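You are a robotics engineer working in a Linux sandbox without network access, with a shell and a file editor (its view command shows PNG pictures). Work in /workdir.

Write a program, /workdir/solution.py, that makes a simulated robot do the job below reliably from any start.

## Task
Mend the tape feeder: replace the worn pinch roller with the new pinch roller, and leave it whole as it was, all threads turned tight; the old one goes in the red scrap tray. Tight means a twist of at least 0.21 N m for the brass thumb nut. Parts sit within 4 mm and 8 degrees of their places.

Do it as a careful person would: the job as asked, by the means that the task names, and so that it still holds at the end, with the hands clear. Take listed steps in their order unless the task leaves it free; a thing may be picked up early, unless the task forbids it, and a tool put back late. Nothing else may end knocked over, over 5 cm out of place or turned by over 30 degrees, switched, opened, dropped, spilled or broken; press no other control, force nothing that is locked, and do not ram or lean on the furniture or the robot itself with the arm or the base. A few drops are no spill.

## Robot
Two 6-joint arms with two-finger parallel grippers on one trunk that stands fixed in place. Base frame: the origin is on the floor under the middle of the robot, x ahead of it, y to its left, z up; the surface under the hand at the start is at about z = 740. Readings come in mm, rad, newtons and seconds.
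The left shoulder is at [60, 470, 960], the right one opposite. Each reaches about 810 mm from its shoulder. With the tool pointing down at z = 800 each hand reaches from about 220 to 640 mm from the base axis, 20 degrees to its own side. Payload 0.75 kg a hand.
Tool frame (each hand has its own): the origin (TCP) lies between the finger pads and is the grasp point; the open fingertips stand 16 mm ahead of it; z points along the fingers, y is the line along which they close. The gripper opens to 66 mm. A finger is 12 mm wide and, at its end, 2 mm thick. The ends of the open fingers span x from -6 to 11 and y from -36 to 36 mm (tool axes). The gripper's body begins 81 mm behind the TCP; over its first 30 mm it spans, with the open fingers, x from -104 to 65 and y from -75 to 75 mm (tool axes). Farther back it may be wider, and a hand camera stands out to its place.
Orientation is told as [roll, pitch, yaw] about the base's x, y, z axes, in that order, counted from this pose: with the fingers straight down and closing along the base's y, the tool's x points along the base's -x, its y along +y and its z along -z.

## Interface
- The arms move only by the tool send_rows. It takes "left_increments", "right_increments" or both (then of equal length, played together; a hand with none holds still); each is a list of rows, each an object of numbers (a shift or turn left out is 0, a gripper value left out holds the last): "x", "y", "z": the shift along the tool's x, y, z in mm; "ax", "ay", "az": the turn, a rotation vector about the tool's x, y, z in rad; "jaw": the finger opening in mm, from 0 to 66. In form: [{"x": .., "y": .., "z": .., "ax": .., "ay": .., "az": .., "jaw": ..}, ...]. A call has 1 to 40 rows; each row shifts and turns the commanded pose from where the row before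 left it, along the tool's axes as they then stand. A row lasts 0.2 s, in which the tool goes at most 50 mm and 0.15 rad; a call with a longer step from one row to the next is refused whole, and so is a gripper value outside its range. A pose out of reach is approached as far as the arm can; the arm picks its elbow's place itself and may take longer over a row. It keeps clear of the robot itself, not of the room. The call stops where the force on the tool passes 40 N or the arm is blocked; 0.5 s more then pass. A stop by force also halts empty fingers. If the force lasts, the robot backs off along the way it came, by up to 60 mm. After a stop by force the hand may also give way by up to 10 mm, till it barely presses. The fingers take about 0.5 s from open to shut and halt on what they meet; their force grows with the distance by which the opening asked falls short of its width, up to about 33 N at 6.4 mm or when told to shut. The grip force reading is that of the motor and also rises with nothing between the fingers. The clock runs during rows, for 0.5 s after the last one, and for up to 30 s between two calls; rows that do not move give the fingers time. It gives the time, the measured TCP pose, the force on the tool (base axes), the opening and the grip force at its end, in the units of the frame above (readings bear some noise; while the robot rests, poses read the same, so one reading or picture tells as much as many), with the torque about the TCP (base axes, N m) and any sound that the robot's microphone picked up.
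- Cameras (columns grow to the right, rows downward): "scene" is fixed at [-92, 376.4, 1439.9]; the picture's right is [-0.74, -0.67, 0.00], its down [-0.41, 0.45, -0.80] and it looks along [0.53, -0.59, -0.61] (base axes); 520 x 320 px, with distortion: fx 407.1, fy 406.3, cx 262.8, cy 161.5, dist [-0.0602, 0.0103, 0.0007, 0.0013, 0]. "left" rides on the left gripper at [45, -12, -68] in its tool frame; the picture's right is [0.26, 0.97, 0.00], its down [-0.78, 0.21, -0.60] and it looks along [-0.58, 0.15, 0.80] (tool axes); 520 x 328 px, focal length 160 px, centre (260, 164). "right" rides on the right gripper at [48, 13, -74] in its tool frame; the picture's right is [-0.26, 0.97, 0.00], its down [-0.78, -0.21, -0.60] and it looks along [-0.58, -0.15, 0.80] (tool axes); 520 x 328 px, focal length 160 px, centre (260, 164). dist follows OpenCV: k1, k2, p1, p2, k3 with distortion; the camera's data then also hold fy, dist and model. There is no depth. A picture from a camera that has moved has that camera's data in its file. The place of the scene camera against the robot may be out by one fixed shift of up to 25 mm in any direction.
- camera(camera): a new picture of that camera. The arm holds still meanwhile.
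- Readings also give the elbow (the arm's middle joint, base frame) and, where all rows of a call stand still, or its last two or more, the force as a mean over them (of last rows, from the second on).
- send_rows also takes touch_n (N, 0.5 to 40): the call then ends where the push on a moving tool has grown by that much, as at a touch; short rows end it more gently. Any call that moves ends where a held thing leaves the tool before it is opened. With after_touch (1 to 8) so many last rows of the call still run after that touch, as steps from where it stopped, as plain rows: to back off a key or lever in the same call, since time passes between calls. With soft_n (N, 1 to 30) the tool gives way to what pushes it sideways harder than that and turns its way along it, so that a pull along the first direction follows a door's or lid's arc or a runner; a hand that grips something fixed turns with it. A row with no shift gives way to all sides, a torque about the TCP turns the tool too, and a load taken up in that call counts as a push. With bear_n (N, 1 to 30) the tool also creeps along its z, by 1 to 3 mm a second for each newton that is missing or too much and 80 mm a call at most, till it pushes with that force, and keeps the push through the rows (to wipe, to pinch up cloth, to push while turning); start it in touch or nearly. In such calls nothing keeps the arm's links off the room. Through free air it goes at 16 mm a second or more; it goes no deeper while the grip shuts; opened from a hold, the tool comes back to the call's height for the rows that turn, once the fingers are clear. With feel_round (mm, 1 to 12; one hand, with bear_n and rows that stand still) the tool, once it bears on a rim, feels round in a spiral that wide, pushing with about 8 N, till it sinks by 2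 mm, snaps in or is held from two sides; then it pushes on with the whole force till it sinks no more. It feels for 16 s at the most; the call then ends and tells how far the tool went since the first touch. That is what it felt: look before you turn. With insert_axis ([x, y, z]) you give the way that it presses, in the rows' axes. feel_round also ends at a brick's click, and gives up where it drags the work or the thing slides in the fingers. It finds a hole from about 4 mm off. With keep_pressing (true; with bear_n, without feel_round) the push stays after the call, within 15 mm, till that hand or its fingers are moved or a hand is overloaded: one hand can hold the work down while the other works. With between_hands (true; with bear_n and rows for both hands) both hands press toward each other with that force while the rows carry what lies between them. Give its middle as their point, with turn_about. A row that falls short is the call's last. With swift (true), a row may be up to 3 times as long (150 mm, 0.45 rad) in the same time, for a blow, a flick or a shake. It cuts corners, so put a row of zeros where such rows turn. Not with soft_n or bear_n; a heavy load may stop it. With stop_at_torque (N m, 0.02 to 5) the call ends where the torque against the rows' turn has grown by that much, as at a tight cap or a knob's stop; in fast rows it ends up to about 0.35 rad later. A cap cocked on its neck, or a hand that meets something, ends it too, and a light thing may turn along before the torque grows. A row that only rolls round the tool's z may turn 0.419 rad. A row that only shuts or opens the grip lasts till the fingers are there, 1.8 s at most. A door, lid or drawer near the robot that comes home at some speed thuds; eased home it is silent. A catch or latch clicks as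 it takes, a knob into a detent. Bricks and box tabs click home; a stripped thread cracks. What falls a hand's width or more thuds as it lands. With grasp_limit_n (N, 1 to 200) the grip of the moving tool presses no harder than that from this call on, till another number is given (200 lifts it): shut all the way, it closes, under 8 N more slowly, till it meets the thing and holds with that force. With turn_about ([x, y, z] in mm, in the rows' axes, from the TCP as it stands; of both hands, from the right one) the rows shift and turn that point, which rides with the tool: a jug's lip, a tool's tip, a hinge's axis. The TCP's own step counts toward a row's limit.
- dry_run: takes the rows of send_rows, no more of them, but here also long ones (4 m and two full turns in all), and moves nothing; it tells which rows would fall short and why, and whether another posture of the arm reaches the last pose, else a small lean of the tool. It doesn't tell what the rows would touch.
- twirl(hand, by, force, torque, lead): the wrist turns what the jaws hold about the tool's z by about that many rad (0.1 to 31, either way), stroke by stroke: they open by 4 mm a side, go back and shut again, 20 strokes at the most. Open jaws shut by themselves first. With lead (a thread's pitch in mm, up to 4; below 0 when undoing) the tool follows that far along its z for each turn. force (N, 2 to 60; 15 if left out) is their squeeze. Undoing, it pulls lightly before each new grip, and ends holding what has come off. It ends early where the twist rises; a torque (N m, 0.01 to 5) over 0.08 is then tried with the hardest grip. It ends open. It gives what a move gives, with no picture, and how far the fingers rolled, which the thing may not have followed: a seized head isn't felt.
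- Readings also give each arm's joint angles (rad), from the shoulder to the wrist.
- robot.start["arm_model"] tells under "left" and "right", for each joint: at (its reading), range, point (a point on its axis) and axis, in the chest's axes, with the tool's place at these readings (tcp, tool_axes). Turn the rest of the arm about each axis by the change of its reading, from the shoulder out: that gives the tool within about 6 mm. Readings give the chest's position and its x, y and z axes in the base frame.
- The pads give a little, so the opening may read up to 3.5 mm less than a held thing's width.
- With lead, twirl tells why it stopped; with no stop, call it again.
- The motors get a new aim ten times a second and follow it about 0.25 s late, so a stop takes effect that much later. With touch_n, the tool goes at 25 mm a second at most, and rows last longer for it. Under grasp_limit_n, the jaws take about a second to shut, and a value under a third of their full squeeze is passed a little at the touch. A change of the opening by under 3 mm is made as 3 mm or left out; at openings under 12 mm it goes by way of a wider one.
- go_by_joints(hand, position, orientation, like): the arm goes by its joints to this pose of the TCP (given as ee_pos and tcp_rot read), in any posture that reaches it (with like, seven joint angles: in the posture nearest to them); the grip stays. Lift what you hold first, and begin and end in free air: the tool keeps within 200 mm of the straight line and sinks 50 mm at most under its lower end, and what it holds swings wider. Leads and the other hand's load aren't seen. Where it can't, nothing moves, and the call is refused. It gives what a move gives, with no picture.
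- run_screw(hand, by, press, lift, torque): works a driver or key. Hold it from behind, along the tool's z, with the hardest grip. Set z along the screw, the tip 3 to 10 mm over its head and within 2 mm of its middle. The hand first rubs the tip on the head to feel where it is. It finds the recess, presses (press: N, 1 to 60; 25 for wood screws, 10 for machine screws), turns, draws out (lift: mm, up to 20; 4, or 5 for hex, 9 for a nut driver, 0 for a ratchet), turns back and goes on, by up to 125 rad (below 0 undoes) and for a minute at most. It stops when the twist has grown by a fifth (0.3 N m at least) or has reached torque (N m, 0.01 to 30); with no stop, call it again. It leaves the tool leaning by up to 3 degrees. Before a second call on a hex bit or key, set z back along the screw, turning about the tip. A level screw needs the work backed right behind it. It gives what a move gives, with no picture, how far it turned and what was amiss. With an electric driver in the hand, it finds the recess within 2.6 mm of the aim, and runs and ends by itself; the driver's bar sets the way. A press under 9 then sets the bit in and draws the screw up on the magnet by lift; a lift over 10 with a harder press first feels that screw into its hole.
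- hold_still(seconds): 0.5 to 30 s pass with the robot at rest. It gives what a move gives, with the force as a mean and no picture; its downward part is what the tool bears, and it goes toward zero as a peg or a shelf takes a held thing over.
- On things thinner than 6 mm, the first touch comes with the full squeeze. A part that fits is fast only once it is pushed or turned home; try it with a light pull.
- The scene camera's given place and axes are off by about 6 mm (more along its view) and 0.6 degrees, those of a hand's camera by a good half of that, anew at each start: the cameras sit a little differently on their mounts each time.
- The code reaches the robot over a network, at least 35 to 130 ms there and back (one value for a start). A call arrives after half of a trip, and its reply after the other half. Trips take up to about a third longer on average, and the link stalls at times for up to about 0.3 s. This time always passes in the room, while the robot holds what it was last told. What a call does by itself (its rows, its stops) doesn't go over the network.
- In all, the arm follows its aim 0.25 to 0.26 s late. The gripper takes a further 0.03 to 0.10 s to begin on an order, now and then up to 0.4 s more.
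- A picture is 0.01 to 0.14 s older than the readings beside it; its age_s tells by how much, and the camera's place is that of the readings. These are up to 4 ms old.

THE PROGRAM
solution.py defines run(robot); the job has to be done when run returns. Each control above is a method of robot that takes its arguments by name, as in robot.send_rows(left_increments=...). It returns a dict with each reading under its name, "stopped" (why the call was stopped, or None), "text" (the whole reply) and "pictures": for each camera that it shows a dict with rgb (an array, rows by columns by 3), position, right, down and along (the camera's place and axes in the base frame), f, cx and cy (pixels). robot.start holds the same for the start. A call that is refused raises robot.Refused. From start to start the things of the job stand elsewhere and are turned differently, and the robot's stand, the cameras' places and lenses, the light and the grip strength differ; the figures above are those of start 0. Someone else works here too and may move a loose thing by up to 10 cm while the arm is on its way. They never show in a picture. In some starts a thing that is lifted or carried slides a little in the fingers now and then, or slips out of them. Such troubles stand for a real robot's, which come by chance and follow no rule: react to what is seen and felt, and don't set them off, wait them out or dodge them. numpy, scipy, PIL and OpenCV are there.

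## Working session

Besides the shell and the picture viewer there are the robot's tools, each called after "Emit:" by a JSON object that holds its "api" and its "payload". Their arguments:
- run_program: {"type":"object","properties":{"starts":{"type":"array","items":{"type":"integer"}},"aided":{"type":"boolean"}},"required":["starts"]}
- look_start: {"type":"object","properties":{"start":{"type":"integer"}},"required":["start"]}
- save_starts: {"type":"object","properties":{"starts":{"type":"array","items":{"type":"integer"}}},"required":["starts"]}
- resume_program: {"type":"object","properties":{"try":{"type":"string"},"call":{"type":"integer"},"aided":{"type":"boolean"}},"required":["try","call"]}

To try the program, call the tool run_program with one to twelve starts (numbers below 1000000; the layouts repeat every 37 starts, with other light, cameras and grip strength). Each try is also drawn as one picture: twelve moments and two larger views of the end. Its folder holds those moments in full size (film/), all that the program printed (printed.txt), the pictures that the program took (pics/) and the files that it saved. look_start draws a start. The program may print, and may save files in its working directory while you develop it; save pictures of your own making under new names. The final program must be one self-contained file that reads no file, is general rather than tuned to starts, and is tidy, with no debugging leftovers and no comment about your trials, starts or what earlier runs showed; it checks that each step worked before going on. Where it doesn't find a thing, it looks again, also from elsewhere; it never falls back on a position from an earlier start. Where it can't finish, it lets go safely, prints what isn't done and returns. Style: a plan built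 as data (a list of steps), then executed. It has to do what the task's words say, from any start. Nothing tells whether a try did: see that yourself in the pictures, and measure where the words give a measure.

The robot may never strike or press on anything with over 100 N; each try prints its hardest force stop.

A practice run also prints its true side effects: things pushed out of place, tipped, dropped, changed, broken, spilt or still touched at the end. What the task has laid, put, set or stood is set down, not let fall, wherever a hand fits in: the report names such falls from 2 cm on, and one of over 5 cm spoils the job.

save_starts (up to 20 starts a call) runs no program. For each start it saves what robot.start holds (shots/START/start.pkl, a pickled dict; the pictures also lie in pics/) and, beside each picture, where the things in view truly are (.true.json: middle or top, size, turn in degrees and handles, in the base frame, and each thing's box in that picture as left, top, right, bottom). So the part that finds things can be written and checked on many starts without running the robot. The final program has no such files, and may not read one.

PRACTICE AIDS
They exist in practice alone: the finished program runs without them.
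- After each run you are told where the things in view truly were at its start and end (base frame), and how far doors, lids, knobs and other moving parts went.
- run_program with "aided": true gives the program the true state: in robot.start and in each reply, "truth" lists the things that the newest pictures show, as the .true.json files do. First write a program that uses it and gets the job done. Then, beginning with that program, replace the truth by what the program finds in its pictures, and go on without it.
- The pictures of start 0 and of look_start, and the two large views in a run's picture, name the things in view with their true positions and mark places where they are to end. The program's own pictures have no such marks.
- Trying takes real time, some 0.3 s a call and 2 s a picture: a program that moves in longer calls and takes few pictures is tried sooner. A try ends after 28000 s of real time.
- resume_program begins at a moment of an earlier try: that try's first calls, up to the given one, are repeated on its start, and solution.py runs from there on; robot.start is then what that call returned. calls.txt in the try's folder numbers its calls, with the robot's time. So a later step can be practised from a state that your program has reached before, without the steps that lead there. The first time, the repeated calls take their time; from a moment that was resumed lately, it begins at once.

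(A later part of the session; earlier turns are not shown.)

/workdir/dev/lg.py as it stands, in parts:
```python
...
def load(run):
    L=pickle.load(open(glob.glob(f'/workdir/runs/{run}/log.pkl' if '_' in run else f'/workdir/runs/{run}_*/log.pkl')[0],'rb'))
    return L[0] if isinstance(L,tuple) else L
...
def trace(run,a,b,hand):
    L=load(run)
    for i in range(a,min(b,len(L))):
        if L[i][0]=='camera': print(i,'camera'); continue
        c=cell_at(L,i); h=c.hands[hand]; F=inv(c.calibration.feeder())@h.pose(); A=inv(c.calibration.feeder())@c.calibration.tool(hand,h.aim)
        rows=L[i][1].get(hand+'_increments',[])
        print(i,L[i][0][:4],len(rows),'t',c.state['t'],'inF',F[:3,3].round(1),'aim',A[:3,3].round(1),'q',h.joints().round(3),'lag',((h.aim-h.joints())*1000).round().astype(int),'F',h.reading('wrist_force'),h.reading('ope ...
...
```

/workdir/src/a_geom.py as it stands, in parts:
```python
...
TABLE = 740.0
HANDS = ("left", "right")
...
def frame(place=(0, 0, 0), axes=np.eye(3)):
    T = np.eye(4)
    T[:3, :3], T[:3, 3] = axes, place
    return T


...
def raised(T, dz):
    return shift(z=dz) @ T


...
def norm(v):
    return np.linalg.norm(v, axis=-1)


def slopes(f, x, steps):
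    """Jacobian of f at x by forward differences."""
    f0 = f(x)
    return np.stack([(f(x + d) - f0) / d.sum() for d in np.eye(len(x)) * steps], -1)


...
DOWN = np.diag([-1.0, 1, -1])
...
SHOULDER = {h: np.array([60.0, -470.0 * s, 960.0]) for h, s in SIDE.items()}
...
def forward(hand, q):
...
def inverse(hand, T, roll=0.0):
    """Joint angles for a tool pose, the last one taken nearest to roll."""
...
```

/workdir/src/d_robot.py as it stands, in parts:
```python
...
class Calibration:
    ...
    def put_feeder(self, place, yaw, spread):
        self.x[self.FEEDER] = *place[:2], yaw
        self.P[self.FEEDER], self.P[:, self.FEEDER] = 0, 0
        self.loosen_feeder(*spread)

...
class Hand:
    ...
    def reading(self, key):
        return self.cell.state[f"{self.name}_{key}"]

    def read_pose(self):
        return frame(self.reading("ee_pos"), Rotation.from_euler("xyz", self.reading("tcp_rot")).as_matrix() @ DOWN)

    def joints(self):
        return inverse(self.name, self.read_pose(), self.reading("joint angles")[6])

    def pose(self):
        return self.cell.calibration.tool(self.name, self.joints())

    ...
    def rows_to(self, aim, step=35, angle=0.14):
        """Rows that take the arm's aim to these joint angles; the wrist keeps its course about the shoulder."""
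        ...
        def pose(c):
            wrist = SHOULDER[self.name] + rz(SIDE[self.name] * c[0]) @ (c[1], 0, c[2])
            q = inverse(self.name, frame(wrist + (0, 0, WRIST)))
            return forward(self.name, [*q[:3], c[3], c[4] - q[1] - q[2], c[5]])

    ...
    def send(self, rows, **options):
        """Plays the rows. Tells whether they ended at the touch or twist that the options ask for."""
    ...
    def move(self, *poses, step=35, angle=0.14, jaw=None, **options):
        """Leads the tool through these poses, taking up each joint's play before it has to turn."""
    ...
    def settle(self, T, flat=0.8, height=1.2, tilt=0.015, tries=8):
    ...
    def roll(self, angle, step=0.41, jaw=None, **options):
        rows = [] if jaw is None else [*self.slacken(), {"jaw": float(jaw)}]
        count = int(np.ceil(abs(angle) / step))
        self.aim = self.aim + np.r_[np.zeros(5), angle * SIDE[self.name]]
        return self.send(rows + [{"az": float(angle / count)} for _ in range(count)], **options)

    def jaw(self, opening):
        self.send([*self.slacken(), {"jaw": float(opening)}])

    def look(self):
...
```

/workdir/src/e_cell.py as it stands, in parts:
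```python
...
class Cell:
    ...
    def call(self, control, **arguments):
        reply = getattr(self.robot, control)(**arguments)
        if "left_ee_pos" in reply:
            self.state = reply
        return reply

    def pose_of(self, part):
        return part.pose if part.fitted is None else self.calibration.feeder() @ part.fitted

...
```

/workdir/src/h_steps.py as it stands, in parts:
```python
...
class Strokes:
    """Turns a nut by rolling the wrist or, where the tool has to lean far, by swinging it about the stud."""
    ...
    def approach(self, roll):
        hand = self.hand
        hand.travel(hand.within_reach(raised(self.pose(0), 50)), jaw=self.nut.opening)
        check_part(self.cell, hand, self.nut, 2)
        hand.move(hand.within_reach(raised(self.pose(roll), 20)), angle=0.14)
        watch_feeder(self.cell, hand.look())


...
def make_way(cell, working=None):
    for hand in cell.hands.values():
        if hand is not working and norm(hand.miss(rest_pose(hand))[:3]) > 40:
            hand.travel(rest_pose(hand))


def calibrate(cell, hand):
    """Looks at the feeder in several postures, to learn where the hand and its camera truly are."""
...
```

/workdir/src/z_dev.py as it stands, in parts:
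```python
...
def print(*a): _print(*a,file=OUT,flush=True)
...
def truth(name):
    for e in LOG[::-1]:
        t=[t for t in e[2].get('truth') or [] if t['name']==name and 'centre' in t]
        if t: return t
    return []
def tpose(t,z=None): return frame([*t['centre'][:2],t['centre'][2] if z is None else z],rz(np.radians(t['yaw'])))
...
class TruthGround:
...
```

```bash
cd /workdir/dev; sed -i 's|c=cell_at(L,i); h=c.hands\[hand\];|c=cell_at(L,i); h=c.hands[hand]; h.aim=L[i][3]["aim"][hand];|' lg.py; python3 -c "
from lg import *
np.set_printoptions(precision=3)
trace('012_start8',576,612,'right'); print(); trace('012_start5',150,172,'right')" | cut -c1-200
cat > t13.py <<'E'
from lg import *
out=[]
for run in ['011_start11','011_start16','011_start5','011_start8','012_start11','012_start16','012_start5','012_start8']:
    L=load(run); last=L[0][2]
    def Q(r,h):
        T=frame(r[h+'_ee_pos'],Rotation.from_euler('xyz',r[h+'_tcp_rot']).as_matrix()@DOWN); return inverse(h,T,r[h+'_joint angles'][6])
    for i,e in enumerate(L):
        if e[0]=='send_rows':
            for h in HANDS:
                if h+'_increments' in e[1] and not e[2]['stopped'] and len(e[1][h+'_increments'])<40:
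                    out.append(dict(run=run,i=i,h=h,q0=Q(last,h),q=Q(e[2],h),aim=e[3]['aim'][h],aim0=L[i-1][3]['aim'][h] if L[i-1][3] else Q(last,h),rows=e[1][h+'_increments'],F=np.array(e[2][h+'_wrist_force']),M=np.array(e[2][h+'_ft_torque']),held=bool(e[3]['held'][h]),jaw=e[2][h+'_opening'],grip=e[2][h+'_grasp_force']))
        if 'left_ee_pos' in e[2]: last=e[2]
pickle.dump(out,open('/workdir/dev/moves.pkl','wb')); print(len(out))
E
python3 t13.py
```

```text
576 send 14 t 836.0 inF [ 107.6 -275.8   81.6] aim [ 109.7 -277.4   76.4] q [ 0.853  0.189  2.258 -0.105  0.407  0.155] lag [ -7  18  -7   7  11 -11] F [0.7, 0.5, 3.2] 45.5 
577 camera
578 send 2 t 837.0 inF [ 106.9 -270.3   50.8] aim [ 109.4 -270.2   49.1] q [ 0.851  0.291  2.259 -0.1    0.297  0.146] lag [ -9   8  -8  12  13 -17] F [-1.2, 0.1, 2.6] 45.5 
579 camera
580 send 3 t 838.3 inF [ 108.8 -268.4   28.2] aim [ 109.7 -270.3   26. ] q [ 0.841  0.365  2.259 -0.079  0.217  0.116] lag [-1  7 -5 -9 16  8] F [-1.6, -1.2, 3.2] 45.5 
581 send 2 t 839.2 inF [ 109.2 -268.5   27.6] aim [ 108.6 -270.1   26.5] q [ 0.841  0.367  2.258 -0.084  0.218  0.118] lag [  4   5 -10 -14  27  13] F [-0.4, 0.4, 1.5] 45.5 
582 send 1 t 840.0 inF [ 108.8 -269.6   26.7] aim [ 108.5 -269.7   25.4] q [ 0.842  0.37   2.255 -0.08   0.228  0.108] lag [  4   7 -12 -23  22  28] F [-3.6, -3.5, 2.5] 45.5 
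583 send 1 t 840.8 inF [ 109.6 -269.3   26.1] aim [ 108.7 -269.1   24.5] q [ 0.842  0.373  2.251 -0.101  0.232  0.129] lag [  4   9 -14  -7  23  13] F [-3.5, -4.9, 1.8] 45.5 
584 send 2 t 841.7 inF [ 107.8 -268.3   26.2] aim [ 107.8 -268.4   24.4] q [ 0.843  0.375  2.245 -0.073  0.24   0.106] lag [  4   9 -13 -21  21  23] F [-3.8, -4.1, 3.3] 45.5 
585 send 2 t 842.7 inF [ 109.1 -268.9   25.1] aim [ 110.3 -269.2   24. ] q [ 0.844  0.379  2.242 -0.102  0.246  0.14 ] lag [ -3   6 -11  -1  21  -1] F [-2.0, -3.4, 1.9] 45.5 
586 send 2 t 843.7 inF [ 110.1 -277.3   18.7] aim [ 111.6 -282.    13.2] q [ 0.841  0.385  2.272 -0.085  0.212  0.121] lag [ -1  15   0 -16  11  15] F [-0.5, 0.4, 11.2] 45.5 
587 send 2 t 844.6 inF [ 110.3 -276.1   18.8] aim [ 108.4 -271.3   17.3] q [ 0.839  0.391  2.251 -0.077  0.25   0.123] lag [  7  13 -18 -21   4  12] F [-9.6, -12.8, 11.5] 45.5 
588 send 2 t 845.6 inF [ 108.7 -265.1   20.1] aim [ 107.  -264.2   19.2] q [ 0.843  0.398  2.239 -0.098  0.212  0.127] lag [  5   7 -12  -6  16  10] F [-3.2, -3.6, 3.6] 45.5 
589 send 2 t 846.5 inF [ 110.2 -275.1   23. ] aim [ 111.  -274.8   30.5] q [ 0.842  0.374  2.268 -0.096  0.222  0.126] lag [ -1 -24  -1 -10  26  11] F [4.2, 3.3, -5.5] 45.5 
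590 send 2 t 847.5 inF [ 108.6 -269.7   21.1] aim [ 107.9 -269.8   18.9] q [ 0.844  0.392  2.239 -0.093  0.243  0.12 ] lag [  4   9  -9 -11  11  18] F [-2.9, -4.3, 3.1] 45.5 
591 send 2 t 849.2 inF [ 108.4 -269.1   21.1] aim [ 108.5 -269.8   25.1] q [ 0.842  0.392  2.242 -0.073  0.233  0.099] lag [  4 -14   0 -29  17  33] F [2.1, 1.9, 0.5] 26.3 
592 send 3 t 850.3 inF [ 107.8 -266.7   28.3] aim [ 108.1 -264.8   37.3] q [ 0.844  0.371  2.242 -0.084  0.243  0.112] lag [  2 -27   1 -18  15  19] F [2.4, 1.6, -5.9] 26.3 
593 send 2 t 851.3 inF [ 108.4 -273.1   29. ] aim [ 109.6 -272.5   37.2] q [ 0.84   0.359  2.259 -0.059  0.248  0.084] lag [  1 -26   1 -25  21  28] F [3.2, 3.7, -6.7] 26.3 
594 camera
595 send 15 t 854.9 inF [ 69.2  -3.2 160.5] aim [ 69.1  -2.3 160.4] q [ 0.871  0.977  0.553 -0.099  1.332  0.206] lag [  2   9 -18  -5   9   8] F [-8.3, -10.6, -1.8] 26.3 
596 camera
597 send 3 t 856.2 inF [ 71.    0.4 137.9] aim [ 72.4   0.8 133.3] q [ 0.867  1.018  0.546 -0.097  1.31   0.215] lag [ -1  22 -30  -4  19   5] F [-1.7, -1.0, 1.9] 26.3 
598 send 1 t 857.0 inF [ 71.1  -1.9 131.1] aim [ 71.8  -1.7 131. ] q [ 0.866  1.031  0.542 -0.094  1.321  0.217] lag [  0  15 -31  -3  23   6] F [-10.4, -10.9, -0.4] 26.3 
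599 send 2 t 858.1 inF [ 69.7  -2.2 132.3] aim [ 68.2  -2.2 132.4] q [ 0.867  1.035  0.529 -0.088  1.332  0.214] lag [  4  12 -24  -5  17   4] F [-4.9, -7.1, -0.9] 26.3 
600 send 2 t 859.1 inF [ 68.8   2.9 142.6] aim [ 68.    4.8 166.9] q [ 0.869  1.031  0.507 -0.093  1.329  0.21 ] lag [  2 -36  -4  -5   6   5] F [0.5, 0.2, -4.0] 26.3 
601 send 3 t 860.3 inF [ 69.8  -5.5 128.6] aim [ 72.6  -8.7 120.9] q [ 0.869  1.03   0.55  -0.091  1.331  0.213] lag [-3 15 -6 -4 17  2] F [7.3, 9.3, 9.8] 26.3 
602 send 2 t 861.5 inF [ 70.2  -3.  131.8] aim [ 72.4  -1.9 132. ] q [ 0.868  1.034  0.532 -0.092  1.334  0.214] lag [ -3  12 -23  -3  14   0] F [-5.5, -5.7, 0.6] 26.3 
603 send 2 t 862.4 inF [ 70.1   1.6 138. ] aim [ 71.6   4.8 166. ] q [ 0.867  1.033  0.517 -0.091  1.326  0.213] lag [ -2 -38 -13  -2  10  -1] F [-0.8, -1.4, -4.3] 26.3 
604 send 2 t 863.4 inF [ 71.8  -6.4 129. ] aim [ 72.5  -3.3 154.4] q [ 0.865  1.02   0.566 -0.089  1.324  0.211] lag [  0 -27 -28  -4  23  -2] F [12.3, 15.5, -2.1] 26.3 

150 camera
151 send 0 t 281.3 inF [ 528.8 -171.9  322.6] aim [ 527.4 -169.   323.6] q [ 0.142 -0.414  1.974  0.108  1.576  0.007] lag [ 22   9 -11 -20   0  20] F [0.4, -0.6, 0.7] 66.1 
152 send 26 t 287.3 inF [  8.   -4.3 123.9] aim [  8.6  -5.6 119.8] q [1.013 1.046 0.57  0.135 1.117 2.46 ] lag [ 1  2  8  0 -3  1] F [2.8, 6.7, 1.9] 53.9 
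153 camera
154 send 2 t 288.9 inF [ 9.4 -2.1 98.9] aim [12.7 -1.6 87.8] q [1.01  1.061 0.624 0.135 1.044 2.454] lag [ -2   8  19  -7 -15  -9] F [2.6, 4.0, 3.2] 53.9 
155 camera
156 send 3 t 291.1 inF [10.2 -2.4 73.4] aim [10.9 -4.8 64.8] q [1.013 1.085 0.66  0.125 0.986 2.445] lag [  2   7  13   3 -11  -4] F [-5.1, -9.3, 1.4] 53.9 
157 send 2 t 292.1 inF [10.1 -2.8 72.2] aim [ 6.7  0.9 95.3] q [1.011 1.088 0.659 0.134 0.987 2.445] lag [ -3 -41  14   7 -15  -4] F [-2.3, -2.8, -3.9] 53.9 
158 send 1 t 292.8 inF [ 8.9 -2.7 75. ] aim [ 5.6  1.5 99.3] q [1.011 1.083 0.661 0.139 0.983 2.442] lag [ -3 -41  12   3 -14  -1] F [5.6, 8.2, -3.0] 53.9 
159 send 2 t 293.8 inF [ 8.4 -0.3 79.9] aim [  6.4   3.3 101.8] q [1.01  1.076 0.661 0.134 0.977 2.447] lag [ -1 -38  12  -3  -8   3] F [8.1, 11.6, -3.0] 53.9 
160 send 2 t 294.8 inF [ 7.6 -1.6 81.8] aim [ 7.2 -3.6 75.8] q [1.011 1.077 0.652 0.137 0.989 2.451] lag [ 2 10 -1  3 -1 -1] F [-8.2, -13.3, 1.0] 53.9 
161 send 2 t 295.7 inF [ 8.7 -2.2 75.6] aim [ 9.4 -3.6 68.9] q [1.011 1.085 0.656 0.138 0.986 2.445] lag [  3   2  18  -6 -17  -3] F [-6.5, -9.8, 1.2] 53.9 
162 send 2 t 296.8 inF [ 8.  -1.  77.9] aim [  4.7   0.4 100. ] q [1.011 1.076 0.668 0.132 0.969 2.445] lag [  2 -38   9  -1  -3  -3] F [8.5, 14.4, -2.9] 53.9 
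163 send 2 t 297.8 inF [ 7.5 -1.1 76.3] aim [ 7.7 -3.8 68.9] q [1.011 1.084 0.658 0.135 0.975 2.446] lag [ 2  9  3  4 -2 -4] F [-1.6, -2.7, 1.9] 53.9 
164 send 2 t 298.8 inF [ 8.2 -1.9 72.7] aim [ 8.8 -4.8 64.1] q [1.011 1.086 0.666 0.137 0.969 2.445] lag [ 2  8 11  3 -8 -3] F [-4.7, -6.5, 0.8] 53.9 
165 send 2 t 300.4 inF [ 8.3 -2.3 73.1] aim [ 7.2 -0.7 80.4] q [1.011 1.086 0.663 0.138 0.973 2.447] lag [ -1 -14   8   0 -10  -1] F [-7.5, -9.8, 0.6] 35.3 
166 send 4 t 301.8 inF [ 8.8 -2.5 75.6] aim [  4.7   1.1 102. ] q [1.011 1.087 0.65  0.136 0.992 2.448] lag [ -1 -44  11   2 -12  -3] F [6.4, 8.8, -4.1] 35.3 
167 send 1 t 302.6 inF [ 8.9 -2.4 75.5] aim [  5.    0.1 102.7] q [1.011 1.085 0.656 0.135 0.987 2.448] lag [ -1 -46  11   6  -6  -3] F [13.7, 19.9, -5.1] 35.3 
168 send 2 t 303.6 inF [ 9.5 -2.5 79.2] aim [  4.6   0.5 109.5] q [1.011 1.081 0.65  0.136 1.    2.448] lag [  0 -46   3   4  -3  -3] F [-0.9, -1.3, -11.3] 35.3 
169 send 2 t 304.5 inF [ 9.5 -2.5 79.6] aim [  3.6  -1.  113.3] q [1.011 1.08  0.65  0.135 1.001 2.448] lag [  2 -50  -1   5   5  -3] F [6.6, 8.5, -11.7] 35.3 
170 send 1 t 305.4 inF [ 9.6 -2.6 80.3] aim [  3.7  -1.1 117. ] q [1.01  1.08  0.648 0.138 1.005 2.45 ] lag [  3 -53  -4   2  10  -5] F [5.6, 8.5, -14.3] 35.3 
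1636
```

```bash
cd /workdir/dev; cat > plot.py <<'E'
import cv2,numpy as np
class Fig:
    def __init__(s,rows,cols,w=380,h=200): s.w,s.h=w,h; s.cols=cols; s.im=np.full((rows*h,cols*w,3),255,np.uint8)
    def sc(s,k,x,y,col,xr,yr,title='',line=False,r=2):
        x0,y0=k%s.cols*s.w,k//s.cols*s.h; im=s.im[y0:y0+s.h,x0:x0+s.w]
        X=lambda x:(np.asarray(x,float)-xr[0])/(xr[1]-xr[0])*(s.w-1); Y=lambda y:(yr[1]-np.asarray(y,float))/(yr[1]-yr[0])*(s.h-1)
        cv2.rectangle(im,(0,0),(s.w-1,s.h-1),(0,0,0),1)
        if yr[0]<0<yr[1]: cv2.line(im,(0,int(Y(0))),(s.w,int(Y(0))),(170,170,170),1)
        if xr[0]<0<xr[1]: cv2.line(im,(int(X(0)),0),(int(X(0)),s.h),(170,170,170),1)
        P=np.c_[X(x),Y(y)].clip(-1000,3000).astype(np.int32)
        if line: cv2.polylines(im,[P],False,col,1,cv2.LINE_AA)
        for p in P: cv2.circle(im,tuple(map(int,p)),r,col,-1)
        if title: cv2.putText(im,title+' y%s x%s'%(yr,xr),(3,12),0,.38,(0,0,0),1)
    def save(s,f='/workdir/v/a.png'): cv2.imwrite(f,s.im[:,:,::-1])
E
cat > t14.py <<'E'
from lg import *; from plot import *
M=pickle.load(open('moves.pkl','rb'))
sets=[('012_start8','right'),('012_start8','left'),('012_start5','right'),('012_start16','left')]
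F=Fig(6,4,400,170)
for c,(run,h) in enumerate(sets):
    m=[e for e in M if e['run']==run and e['h']==h]
    for j in range(6):
        for sg,col in ((1,(255,0,0)),(-1,(0,0,255))):
            k=[e for e in m if sg*(e['q'][j]-e['q0'][j])>0.003]
            F.sc(j*4+c,[e['i'] for e in k],[1000*(e['aim'][j]-e['q'][j]) for e in k],col,(0,620),(-60,40),f'{run[4:]} {h[0]} q{j+1}')
F.save()
E
python3 t14.py
```

```text
(no output)
```

View /workdir/v/a.png

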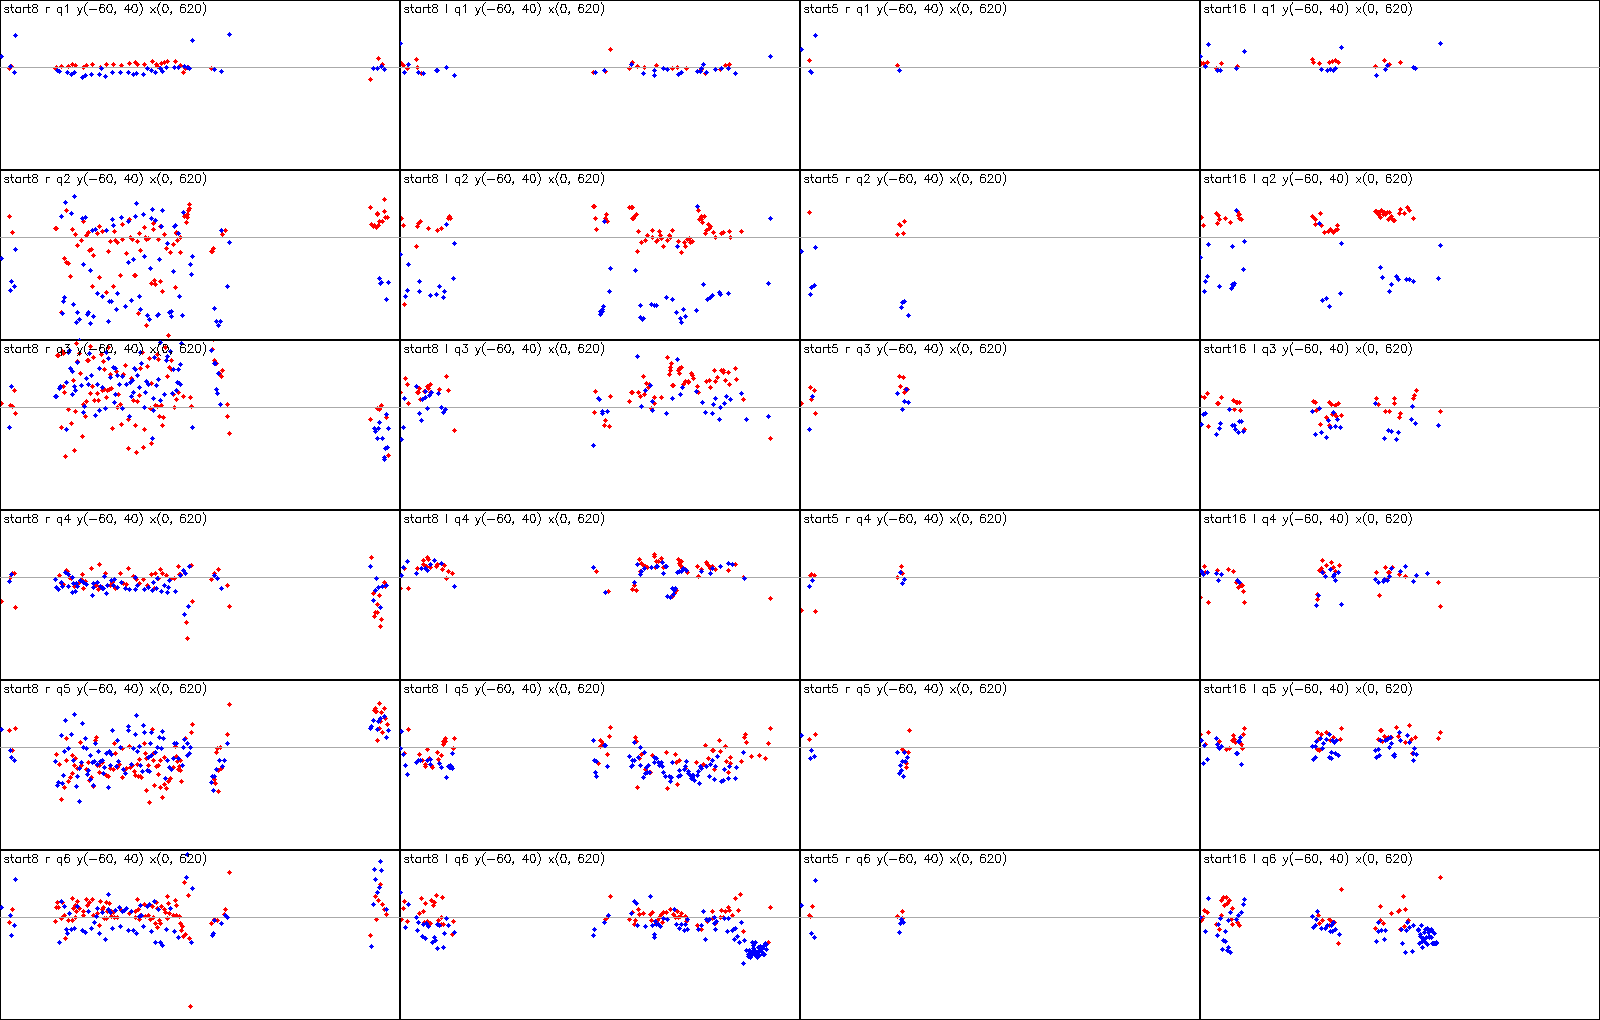

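```bash
cd /workdir/dev; cat > t15.py <<'E'
from lg import *
np.set_printoptions(precision=3)
L=load('012_start8'); h='right'; last=None
for i,e in enumerate(L):
    r=e[2]
    if 'left_ee_pos' in r and (h+'_increments' in e[1] or i==0) and (i<40 or 270<i<360 or i>574):
        T=frame(r[h+'_ee_pos'],Rotation.from_euler('xyz',r[h+'_tcp_rot']).as_matrix()@DOWN); q=inverse(h,T,r[h+'_joint angles'][6]); j=np.delete(r[h+'_joint angles'],2)
        aim=e[3]['aim'][h] if e[3] else q
        A=forward(h,aim)
        if last is None or abs(q-last).max()>.05: print(i,'q',q,'j-q',((j-q)*1000).round().astype(int),'aim-j',((aim-j)*1000).round().astype(int),'aim-q',((aim-q)*1000).round().astype(int),'dT',(A[:3,3]-T[:3,3]).round(1), r[h+'_joint angles'][2])
        last=q
E
python3 t15.py
```

```text
0 q [ 0.946  0.479  1.083 -0.001  1.594  0.944] j-q [ 0  3 -4  1  1  0] aim-j [ 0 -3  4 -1 -1  0] aim-q [0 0 0 0 0 0] dT [ 0. -0.  0.] 0.0
2 q [ 0.196 -0.395  1.962  0.019  1.549 -0.011] j-q [-1  1 -2  0  1 -1] aim-j [  7 -14   4 -14  10   7] aim-q [  7 -12   2 -14  11   6] dT [-3.6 -2.   2.2] 0.0
14 q [ 0.945  0.864  0.544 -0.003  1.773  0.008] j-q [ 1  5 -8  0  5 -1] aim-j [-2  7 -3 -2  5 -2] aim-q [ -1  12 -12  -2  10  -3] dT [ 0.5 -0.8 -3.5] 0.0
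16 q [ 0.938  0.82   0.784  0.005  1.545 -0.006] j-q [-1  2 -4  0  1 -1] aim-j [  1 -33   5   0  -3   2] aim-q [  1 -32   1   0  -2   1] dT [ 0.6  1.3 17.2] 0.0
18 q [ 0.975  0.816  0.773 -0.082  1.496 -1.295] j-q [ 1  3 -3  0  1  0] aim-j [ -1 -29  15   2  -7 -10] aim-q [  1 -26  13   2  -6 -10] dT [-0.8  0.1 10.9] 0.0
20 q [ 0.976  0.833  0.791 -0.076  1.51   1.506] j-q [ 0  1 -2  1  1  0] aim-j [-1  3  3  2 -3  5] aim-q [-1  3  1  2 -2  5] dT [-0. -0. -2.] 0.0
22 q [ 0.972  0.528  1.411 -0.072  0.77   0.099] j-q [ 0  1 -1 -1  0  0] aim-j [ -3 -30  11   4  -8  -5] aim-q [ -3 -29  10   3  -8  -5] dT [ 0.9 -0.7 13.2] 0.0
24 q [ 0.21  -0.384  1.956 -0.052  1.526  0.058] j-q [-1  2 -3  1  1  0] aim-j [ 20  -9  -1 -18  10  23] aim-q [ 19  -7  -4 -17  11  22] dT [-2.2  0.8  3. ] 0.0
271 q [ 0.764  1.031  0.585  0.237  1.291 -0.944] j-q [ 0  2 -4  0  1  0] aim-j [ 0  4  4  0  1 -8] aim-q [ 0  7  0 -1  2 -8] dT [-0.7 -0.9 -4.3] 0.0
273 q [ 0.96   1.03   0.583 -0.379  1.293  1.121] j-q [ 0  3 -4  0  2  0] aim-j [ 3  4  6 -8 -1 11] aim-q [ 3  7  1 -8  1 10] dT [-1.1 -0.2 -4.4] 0.0
278 q [ 0.764  1.038  0.576  0.23   1.304 -0.941] j-q [ 0  0 -2  0  0 -1] aim-j [  0   2  11   6  -6 -11] aim-q [  0   2   9   7  -6 -12] dT [-1.4  0.4 -3.9] 0.0
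285 q [ 0.884  0.21   2.33  -0.353  0.246  0.585] j-q [ 1  1 -2  4  4 -4] aim-j [-4 14  9  0 -4 -7] aim-q [ -3  15   7   4   0 -11] dT [-2.7 -4.8 -7. ] 0.0
287 q [ 0.87   0.344  2.331 -0.527  0.096  0.756] j-q [ 1  2 -3  7  3 -7] aim-j [ -1  11   6 -29   1  28] aim-q [  1  13   3 -22   5  21] dT [-2.3 -3.8 -5.4] 0.0
288 q [ 0.87   0.345  2.33  -0.45   0.11   0.679] j-q [ 1  2 -2  0  0  2] aim-j [  3   1   7 -70   5  70] aim-q [  4   3   4 -70   6  72] dT [-1.4 -2.5 -2. ] 0.0
289 q [ 0.874  0.346  2.329 -0.546  0.11   0.781] j-q [ 0  1 -1  3  0 -3] aim-j [ 0  8  6  0  0 -6] aim-q [  0   8   6   3   0 -10] dT [-2.7 -3.3 -4.2] 0.0
291 q [ 0.875  0.355  2.329 -0.644  0.095  0.878] j-q [ -1   1  -2  28   1 -30] aim-j [ -4  11   7  33  -5 -36] aim-q [ -5  12   5  62  -4 -66] dT [-2.6 -3.7 -5.4] 0.0
292 q [ 0.87   0.36   2.328 -0.563  0.091  0.794] j-q [ 1  1 -1 -8  0  7] aim-j [ -1  13   7 -28   2  30] aim-q [  0  13   6 -36   3  37] dT [-2.9 -4.6 -6. ] 0.0
293 q [ 0.874  0.364  2.328 -0.612  0.092  0.845] j-q [ 0  3 -1  6  1 -7] aim-j [  0  13   7 -23  -5  20] aim-q [  0  16   5 -17  -4  13] dT [-3.2 -3.5 -6.5] 0.0
294 q [ 0.874  0.369  2.329 -0.661  0.079  0.896] j-q [  0   3  -2  27   1 -30] aim-j [ -4  14   6 -21  -5  18] aim-q [ -4  17   4   7  -4 -12] dT [-2.4 -4.3 -6.9] 0.0
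296 q [ 0.873  0.367  2.339 -0.674  0.067  0.907] j-q [ 1  1 -2  2  1 -3] aim-j [ -2 -17   8  48  -1 -50] aim-q [ -1 -16   6  50   0 -53] dT [-0.2  0.1  4.4] 0.0
297 q [ 0.874  0.224  2.346 -0.35   0.165  0.589] j-q [ 0  1 -2  1  1 -1] aim-j [ -2 -23   2   6   8 -13] aim-q [ -1 -22   0   7   9 -14] dT [1.6 0.6 7.2] 0.0
299 q [ 0.215 -0.395  1.962 -0.058  1.514  0.071] j-q [ 0  2 -2 -1  1  1] aim-j [ 16 -14 -10 -14  12  17] aim-q [ 16 -11 -12 -14  14  17] dT [-1.6  0.8  6.6] 0.0
328 q [ 0.944  1.06   0.475 -0.006  1.315  1.847] j-q [-2  3 -4  3  1 -2] aim-j [  1 -12  37  -4 -22  -2] aim-q [ -1  -9  34  -1 -21  -3] dT [-0.3 -1.6 -5.3] 0.0
330 q [ 0.943  1.07   0.573 -0.004  1.208  1.839] j-q [-1  5 -8  1  3 -1] aim-j [ -3 -13  43   5 -20  -9] aim-q [ -4  -8  34   6 -17 -11] dT [-0.7 -3.5 -6.1] 0.0
344 q [ 0.723  0.771  1.216 -0.203  1.218 -0.728] j-q [ 0  2 -3 -1  2 -2] aim-j [ -2   3  21  -6 -15  -2] aim-q [ -2   4  19  -6 -12  -3] dT [-1.6 -4.4 -7.1] 0.0
346 q [ 0.723  0.842  1.225 -0.206  1.141 -0.727] j-q [ 0  1 -3  0  0  1] aim-j [ -2   1  25  -9 -11   5] aim-q [ -1   2  22 -10 -11   6] dT [-2.7 -5.3 -6.3] 0.0
354 q [ 0.724  0.777  1.245 -0.195  1.17  -0.735] j-q [ 0  1 -2  0  1  0] aim-j [  0 -30  -3  -4   7   0] aim-q [  0 -29  -5  -4   8   0] dT [ 3.9  2.3 16.6] 0.0
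356 q [ 0.212 -0.402  1.984 -0.053  1.503  0.065] j-q [ 1  1 -1 -1  0  0] aim-j [ 18  -4 -15 -16  25  27] aim-q [ 20  -3 -15 -17  26  27] dT [-2.3  0.9  5.3] 0.0
576 q [ 0.853  0.189  2.258 -0.105  0.407  0.155] j-q [ 0  1 -1  2  1 -3] aim-j [-7 17 -5  5 10 -7] aim-q [ -7  18  -7   7  11 -11] dT [ 0.4 -2.8 -5.5] 0.0
578 q [ 0.851  0.291  2.259 -0.1    0.297  0.146] j-q [-1  0 -2  4  0 -6] aim-j [ -8   8  -7   8  12 -11] aim-q [ -9   8  -8  12  13 -17] dT [ 2.  -2.  -1.8] 0.0
580 q [ 0.841  0.365  2.259 -0.079  0.217  0.116] j-q [ 0  2 -2 -1  1 -1] aim-j [ 0  5 -3 -8 15  8] aim-q [-1  7 -5 -9 16  8] dT [-0.6 -2.  -2.3] 0.0
595 q [ 0.871  0.977  0.553 -0.099  1.332  0.206] j-q [ 0  2 -3  0  1  0] aim-j [  2   7 -15  -5   8   8] aim-q [  2   9 -18  -5   9   8] dT [0.6 0.7 0. ] 0.0
```

```bash
cd /workdir/dev; cat > t16.py <<'E'
from lg import *; from plot import *
M=pickle.load(open('moves.pkl','rb'))
def jac(h,q):
    T=forward(h,q); return slopes(lambda x:(lambda B:np.r_[(B[:3,3]-T[:3,3])/1000,Rotation.from_matrix(B[:3,:3]@T[:3,:3].T).as_rotvec()])(forward(h,x)),q,1e-6)
for e in M: e['tau']=-jac(e['h'],e['q']).T@np.r_[e['F'],e['M']]
pickle.dump(M,open('moves.pkl','wb'))
sets=[('012_start8','right'),('012_start8','left'),('012_start11','right'),('012_start16','left')]
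F=Fig(6,4,400,170); R=[1.5,5,3,.8,.8,.2]
for c,(run,h) in enumerate(sets):
    m=[e for e in M if e['run']==run and e['h']==h and len(e['rows'])<5]
    for j in range(6):
        for sg,col in ((1,(255,0,0)),(-1,(0,0,255))):
            k=[e for e in m if sg*(e['q'][j]-e['q0'][j])>0.003]
            F.sc(j*4+c,[1000*(e['aim'][j]-e['q'][j]) for e in k],[e['tau'][j] for e in k],col,(-60,40),(-R[j],R[j]),f'{run[4:]} {h[0]} q{j+1}')
F.save()
E
python3 t16.py
```

```text
(no output)
```

View /workdir/v/a.png

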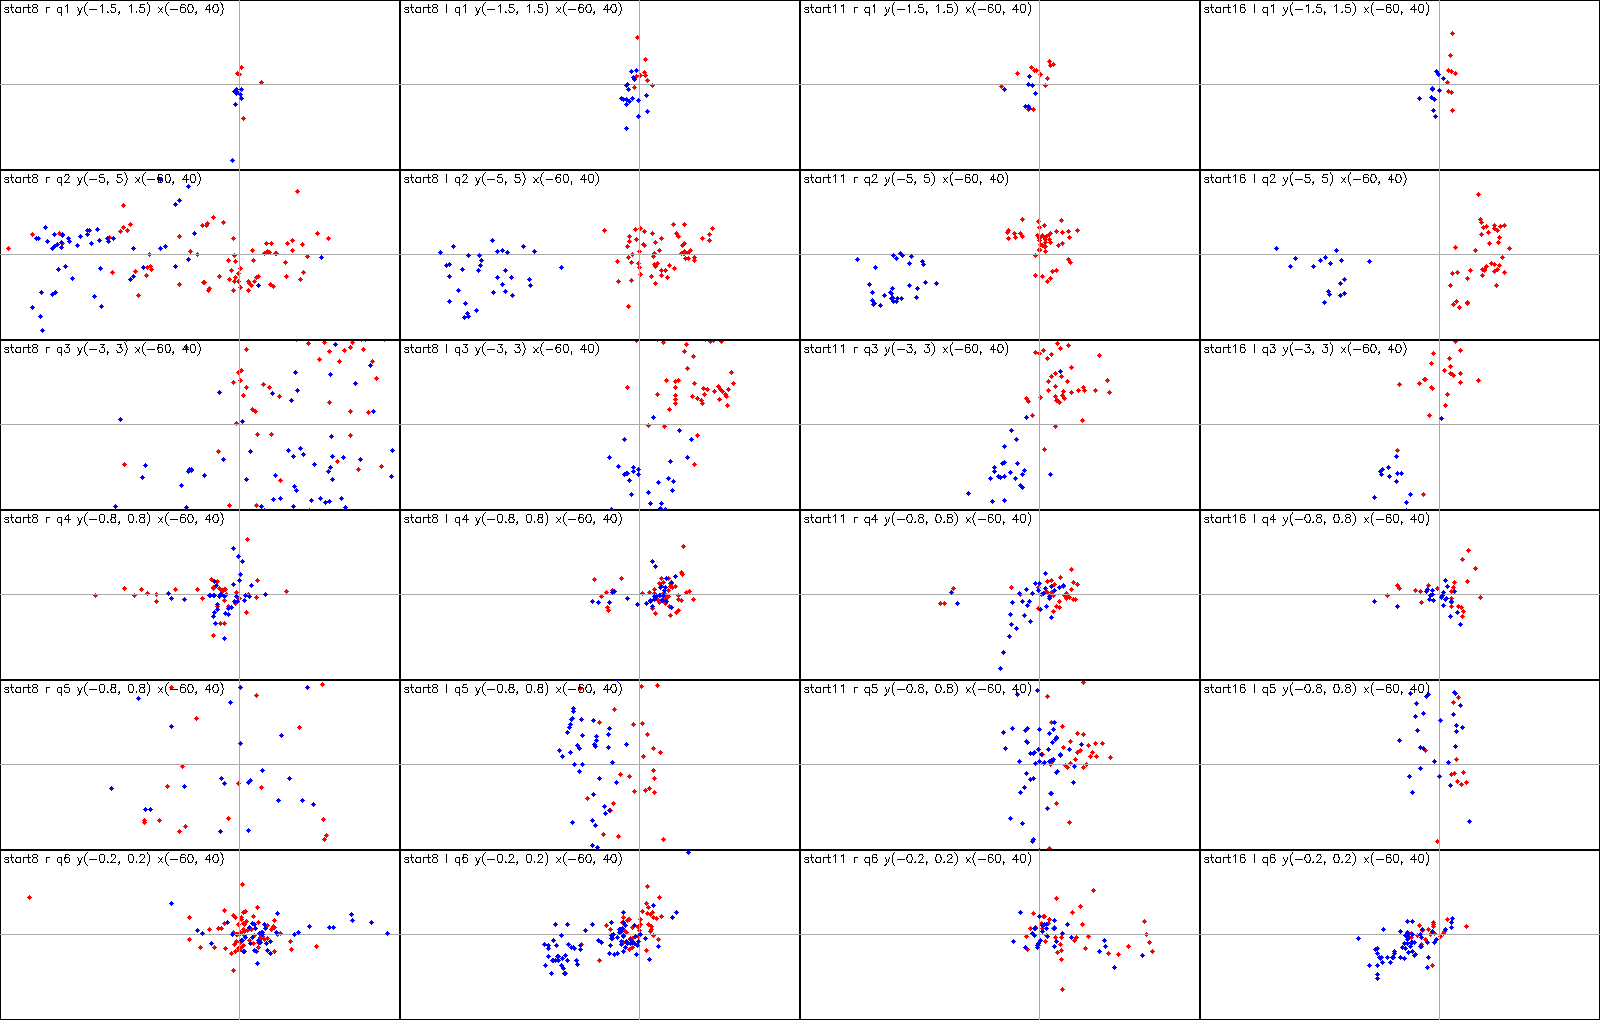

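```bash
cd /workdir/src; cat > x5.py <<'E'
def experiment(cell):
    cal=cell.calibration; P=cell.parts; cell.ground=TruthGround(cell)
    f=truth('tape feeder frame')[0]; cal.put_feeder(f['centre'],np.radians(f['yaw']),(2,.02))
    cell.tray=tpose(truth('red scrap tray')[0],TABLE); P['new roller'].pose=tpose(truth('new pinch roller')[0])
    make_way(cell)
    k=min(('first nut','second nut'),key=lambda k:min(norm(cell.pose_of(P[k])[:3,3]-SHOULDER[n]) for n in HANDS)); nut=P[k]
    h=Strokes(cell,nut).hand
    def tell(tag): print(tag,'t',cell.state['t'],'q',(h.joints()*1000).round().astype(int),'lag',((h.aim-h.joints())*1000).round().astype(int),'dT',(forward(h.name,h.aim)-h.read_pose())[:3,3].round(1))
    def zero(n): h.send([{'x':0.}]*n); tell('zero%d'%n)
    def go(q,**k): h.send(h.rows_to(np.array(q,float),**k)); tell('go')
    A=np.array([.9,.9,.55,0,1.5,0]); B=np.array([.2,-.39,1.96,0,1.55,0])
    go(A-[0,.2,0,0,-.2,0]); zero(1); zero(5); go(B); zero(1); zero(5); zero(10)
    for j in range(6):
        for d in (1,1,1,-1,-1,-1,-1,-1,-1,1,1,1): go(h.aim+np.eye(6)[j]*d*(.02 if j==1 else .008))
        print()
    go(A-[0,.2,0,0,-.2,0]); zero(5)
    for j in range(6):
        for d in (1,1,1,1,-1,-1,-1,-1,-1,-1,-1,-1,1,1,1,1): go(h.aim+np.eye(6)[j]*d*(.02 if j==1 else .008))
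        print()
    calibrate(cell,h); S=Strokes(cell,nut); S.approach(0); h.settle(S.pose(0)); h.look(); h.jaw(0); h.look()
    for i in range(14): h.roll(-.03)
    h.look(); h.roll(-1.0); h.look(); h.roll(.8); h.look()
    for i in range(40):
        h.roll(.03)
        if abs(h.reading('ft_torque')[2])>.9: break
        if i%5==4: h.look()
    h.look(); h.jaw(44); h.look()
    r=cell.call('twirl',hand=h.name,by=-2.0,force=30,lead=-1); print(r['text']); h.aim=h.joints(); h.look()
    r=cell.call('twirl',hand=h.name,by=6.0,force=30,lead=1,torque=.3); print(r['text']); h.aim=h.joints(); h.look()
    h.jaw(44); h.move(raised(h.pose(),40)); h.look()
E
./mk x5.py
```

```text
(no output)
```

Emit:
{"api": "run_program", "payload": {"starts": [16,11,8], "aided": true}}

```text
start 16: the program ran to its end; ended at 286 s after 280 calls; force stops 0; side effects: none; picture: runs/013_start16/film.png
truly, at the start (base frame, mm): tape feeder frame middle [344.0, -7.0, 794.0], turned -86.0 degrees; drive roller middle [344.0, -7.0, 772.0], turned -86.0 degrees; new pinch roller middle [549.0, 226.0, 758.0], turned 81.0 degrees; pressure bridge middle [344.0, -7.0, 826.0], turned -86.0 degrees; brass thumb nut middle [339.0, 63.0, 843.0], turned -86.0 degrees; brass thumb nut middle [349.0, -77.0, 843.0], turned -86.0 degrees; worn pinch roller middle [344.0, -7.0, 806.0], turned -86.0 degrees; red scrap tray top [465.0, -270.0, 744.0], turned -90.0 degrees; roller rest middle [475.0, 250.0, 755.0], turned -90.0 degrees; red scrap tray middle [465.0, -270.0, 760.0], turned -90.0 degrees; leaflet middle [711.0, -71.0, 873.0], turned -94.0 degrees
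truly, at the end (base frame, mm): tape feeder frame middle [344.0, -9.0, 794.0], turned -86.0 degrees; drive roller middle [344.0, -9.0, 772.0], turned -86.0 degrees; new pinch roller middle [549.0, 226.0, 758.0], turned 81.0 degrees; pressure bridge middle [344.0, -9.0, 826.0], turned -86.0 degrees; brass thumb nut middle [340.0, 61.0, 843.0], turned -86.0 degrees; brass thumb nut middle [348.0, -79.0, 843.0], turned -108.0 degrees; worn pinch roller middle [344.0, -9.0, 806.0], turned -86.0 degrees; red scrap tray top [465.0, -270.0, 744.0], turned -90.0 degrees; red scrap tray middle [465.0, -270.0, 760.0], turned -90.0 degrees; roller rest middle [475.0, 250.0, 755.0], turned -90.0 degrees; leaflet middle [711.0, -71.0, 873.0], turned -94.0 degrees

start 11: the program ran to its end; ended at 279 s after 281 calls; force stops 0; side effects: none; picture: runs/013_start11/film.png
truly, at the start (base frame, mm): tape feeder frame middle [353.0, -165.0, 794.0], turned -92.0 degrees; drive roller middle [353.0, -165.0, 772.0], turned -92.0 degrees; new pinch roller middle [336.0, 184.0, 758.0], turned -26.0 degrees; pressure bridge middle [353.0, -165.0, 826.0], turned -92.0 degrees; brass thumb nut middle [355.0, -95.0, 843.0], turned -92.0 degrees; brass thumb nut middle [351.0, -235.0, 843.0], turned -92.0 degrees; worn pinch roller middle [353.0, -165.0, 806.0], turned -92.0 degrees; red scrap tray top [465.0, -370.0, 744.0], turned -90.0 degrees; roller rest middle [475.0, 150.0, 755.0], turned -90.0 degrees; leaflet middle [702.0, 19.0, 873.0], turned -82.0 degrees; red scrap tray middle [465.0, -370.0, 760.0], turned -90.0 degrees
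truly, at the end (base frame, mm): tape feeder frame middle [354.0, -165.0, 794.0], turned -91.0 degrees; drive roller middle [354.0, -165.0, 772.0], turned -91.0 degrees; new pinch roller middle [336.0, 184.0, 758.0], turned -26.0 degrees; pressure bridge middle [354.0, -165.0, 826.0], turned -91.0 degrees; brass thumb nut middle [355.0, -95.0, 843.0], turned -91.0 degrees; brass thumb nut middle [353.0, -235.0, 843.0], turned -103.0 degrees; worn pinch roller middle [354.0, -165.0, 806.0], turned -91.0 degrees; red scrap tray top [465.0, -370.0, 744.0], turned -90.0 degrees; red scrap tray middle [465.0, -370.0, 760.0], turned -90.0 degrees; aluminium spacer middle [380.0, -620.0, 751.0], turned -85.0 degrees; square sign block middle [305.0, -620.0, 755.0], turned -104.0 degrees; cotton word block middle [460.0, -615.0, 755.0], turned -84.0 degrees; leaflet middle [702.0, 19.0, 873.0], turned -82.0 degrees; roller rest middle [475.0, 150.0, 755.0], turned -90.0 degrees

start 8: the program ran to its end; ended at 272 s after 276 calls; force stops 0; side effects: none; picture: runs/013_start8/film.png
truly, at the start (base frame, mm): tape feeder frame middle [441.0, 50.0, 794.0], turned -49.0 degrees; drive roller middle [441.0, 50.0, 772.0], turned -49.0 degrees; new pinch roller middle [327.0, 341.0, 758.0], turned -128.0 degrees; pressure bridge middle [441.0, 50.0, 826.0], turned -49.0 degrees; brass thumb nut middle [395.0, 102.0, 843.0], turned -49.0 degrees; brass thumb nut middle [487.0, -3.0, 843.0], turned -49.0 degrees; worn pinch roller middle [441.0, 50.0, 806.0], turned -49.0 degrees; red scrap tray top [465.0, -170.0, 744.0], turned -90.0 degrees; red scrap tray middle [465.0, -170.0, 760.0], turned -90.0 degrees; roller rest middle [475.0, 350.0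, 755.0], turned -90.0 degrees; leaflet middle [687.0, -4.0, 873.0], turned -92.0 degrees; square sign block middle [305.0, -420.0, 755.0], turned -104.0 degrees; aluminium spacer middle [380.0, -420.0, 751.0], turned -85.0 degrees; cotton word block middle [460.0, -415.0, 755.0], turned -84.0 degrees
truly, at the end (base frame, mm): tape feeder frame middle [441.0, 50.0, 794.0], turned -49.0 degrees; drive roller middle [441.0, 50.0, 772.0], turned -49.0 degrees; new pinch roller middle [327.0, 341.0, 758.0], turned -128.0 degrees; pressure bridge middle [441.0, 50.0, 826.0], turned -49.0 degrees; brass thumb nut middle [395.0, 102.0, 843.0], turned -73.0 degrees; brass thumb nut middle [487.0, -3.0, 843.0], turned -49.0 degrees; worn pinch roller middle [441.0, 50.0, 806.0], turned -49.0 degrees; red scrap tray top [465.0, -170.0, 744.0], turned -90.0 degrees; roller rest middle [475.0, 350.0, 755.0], turned -90.0 degrees; square sign block middle [305.0, -420.0, 755.0], turned -104.0 degrees; leaflet middle [687.0, -4.0, 873.0], turned -92.0 degrees; red scrap tray middle [465.0, -170.0, 760.0], turned -90.0 degrees; size letter block middle [305.0, -500.0, 755.0], turned -10.0 degrees; aluminium spacer middle [380.0, -420.0, 751.0], turned -85.0 degrees; thumb nut middle [380.0, -500.0, 745.0], turned 0.0 degrees; cotton word block middle [460.0, -415.0, 755.0], turned -84.0 degrees
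```

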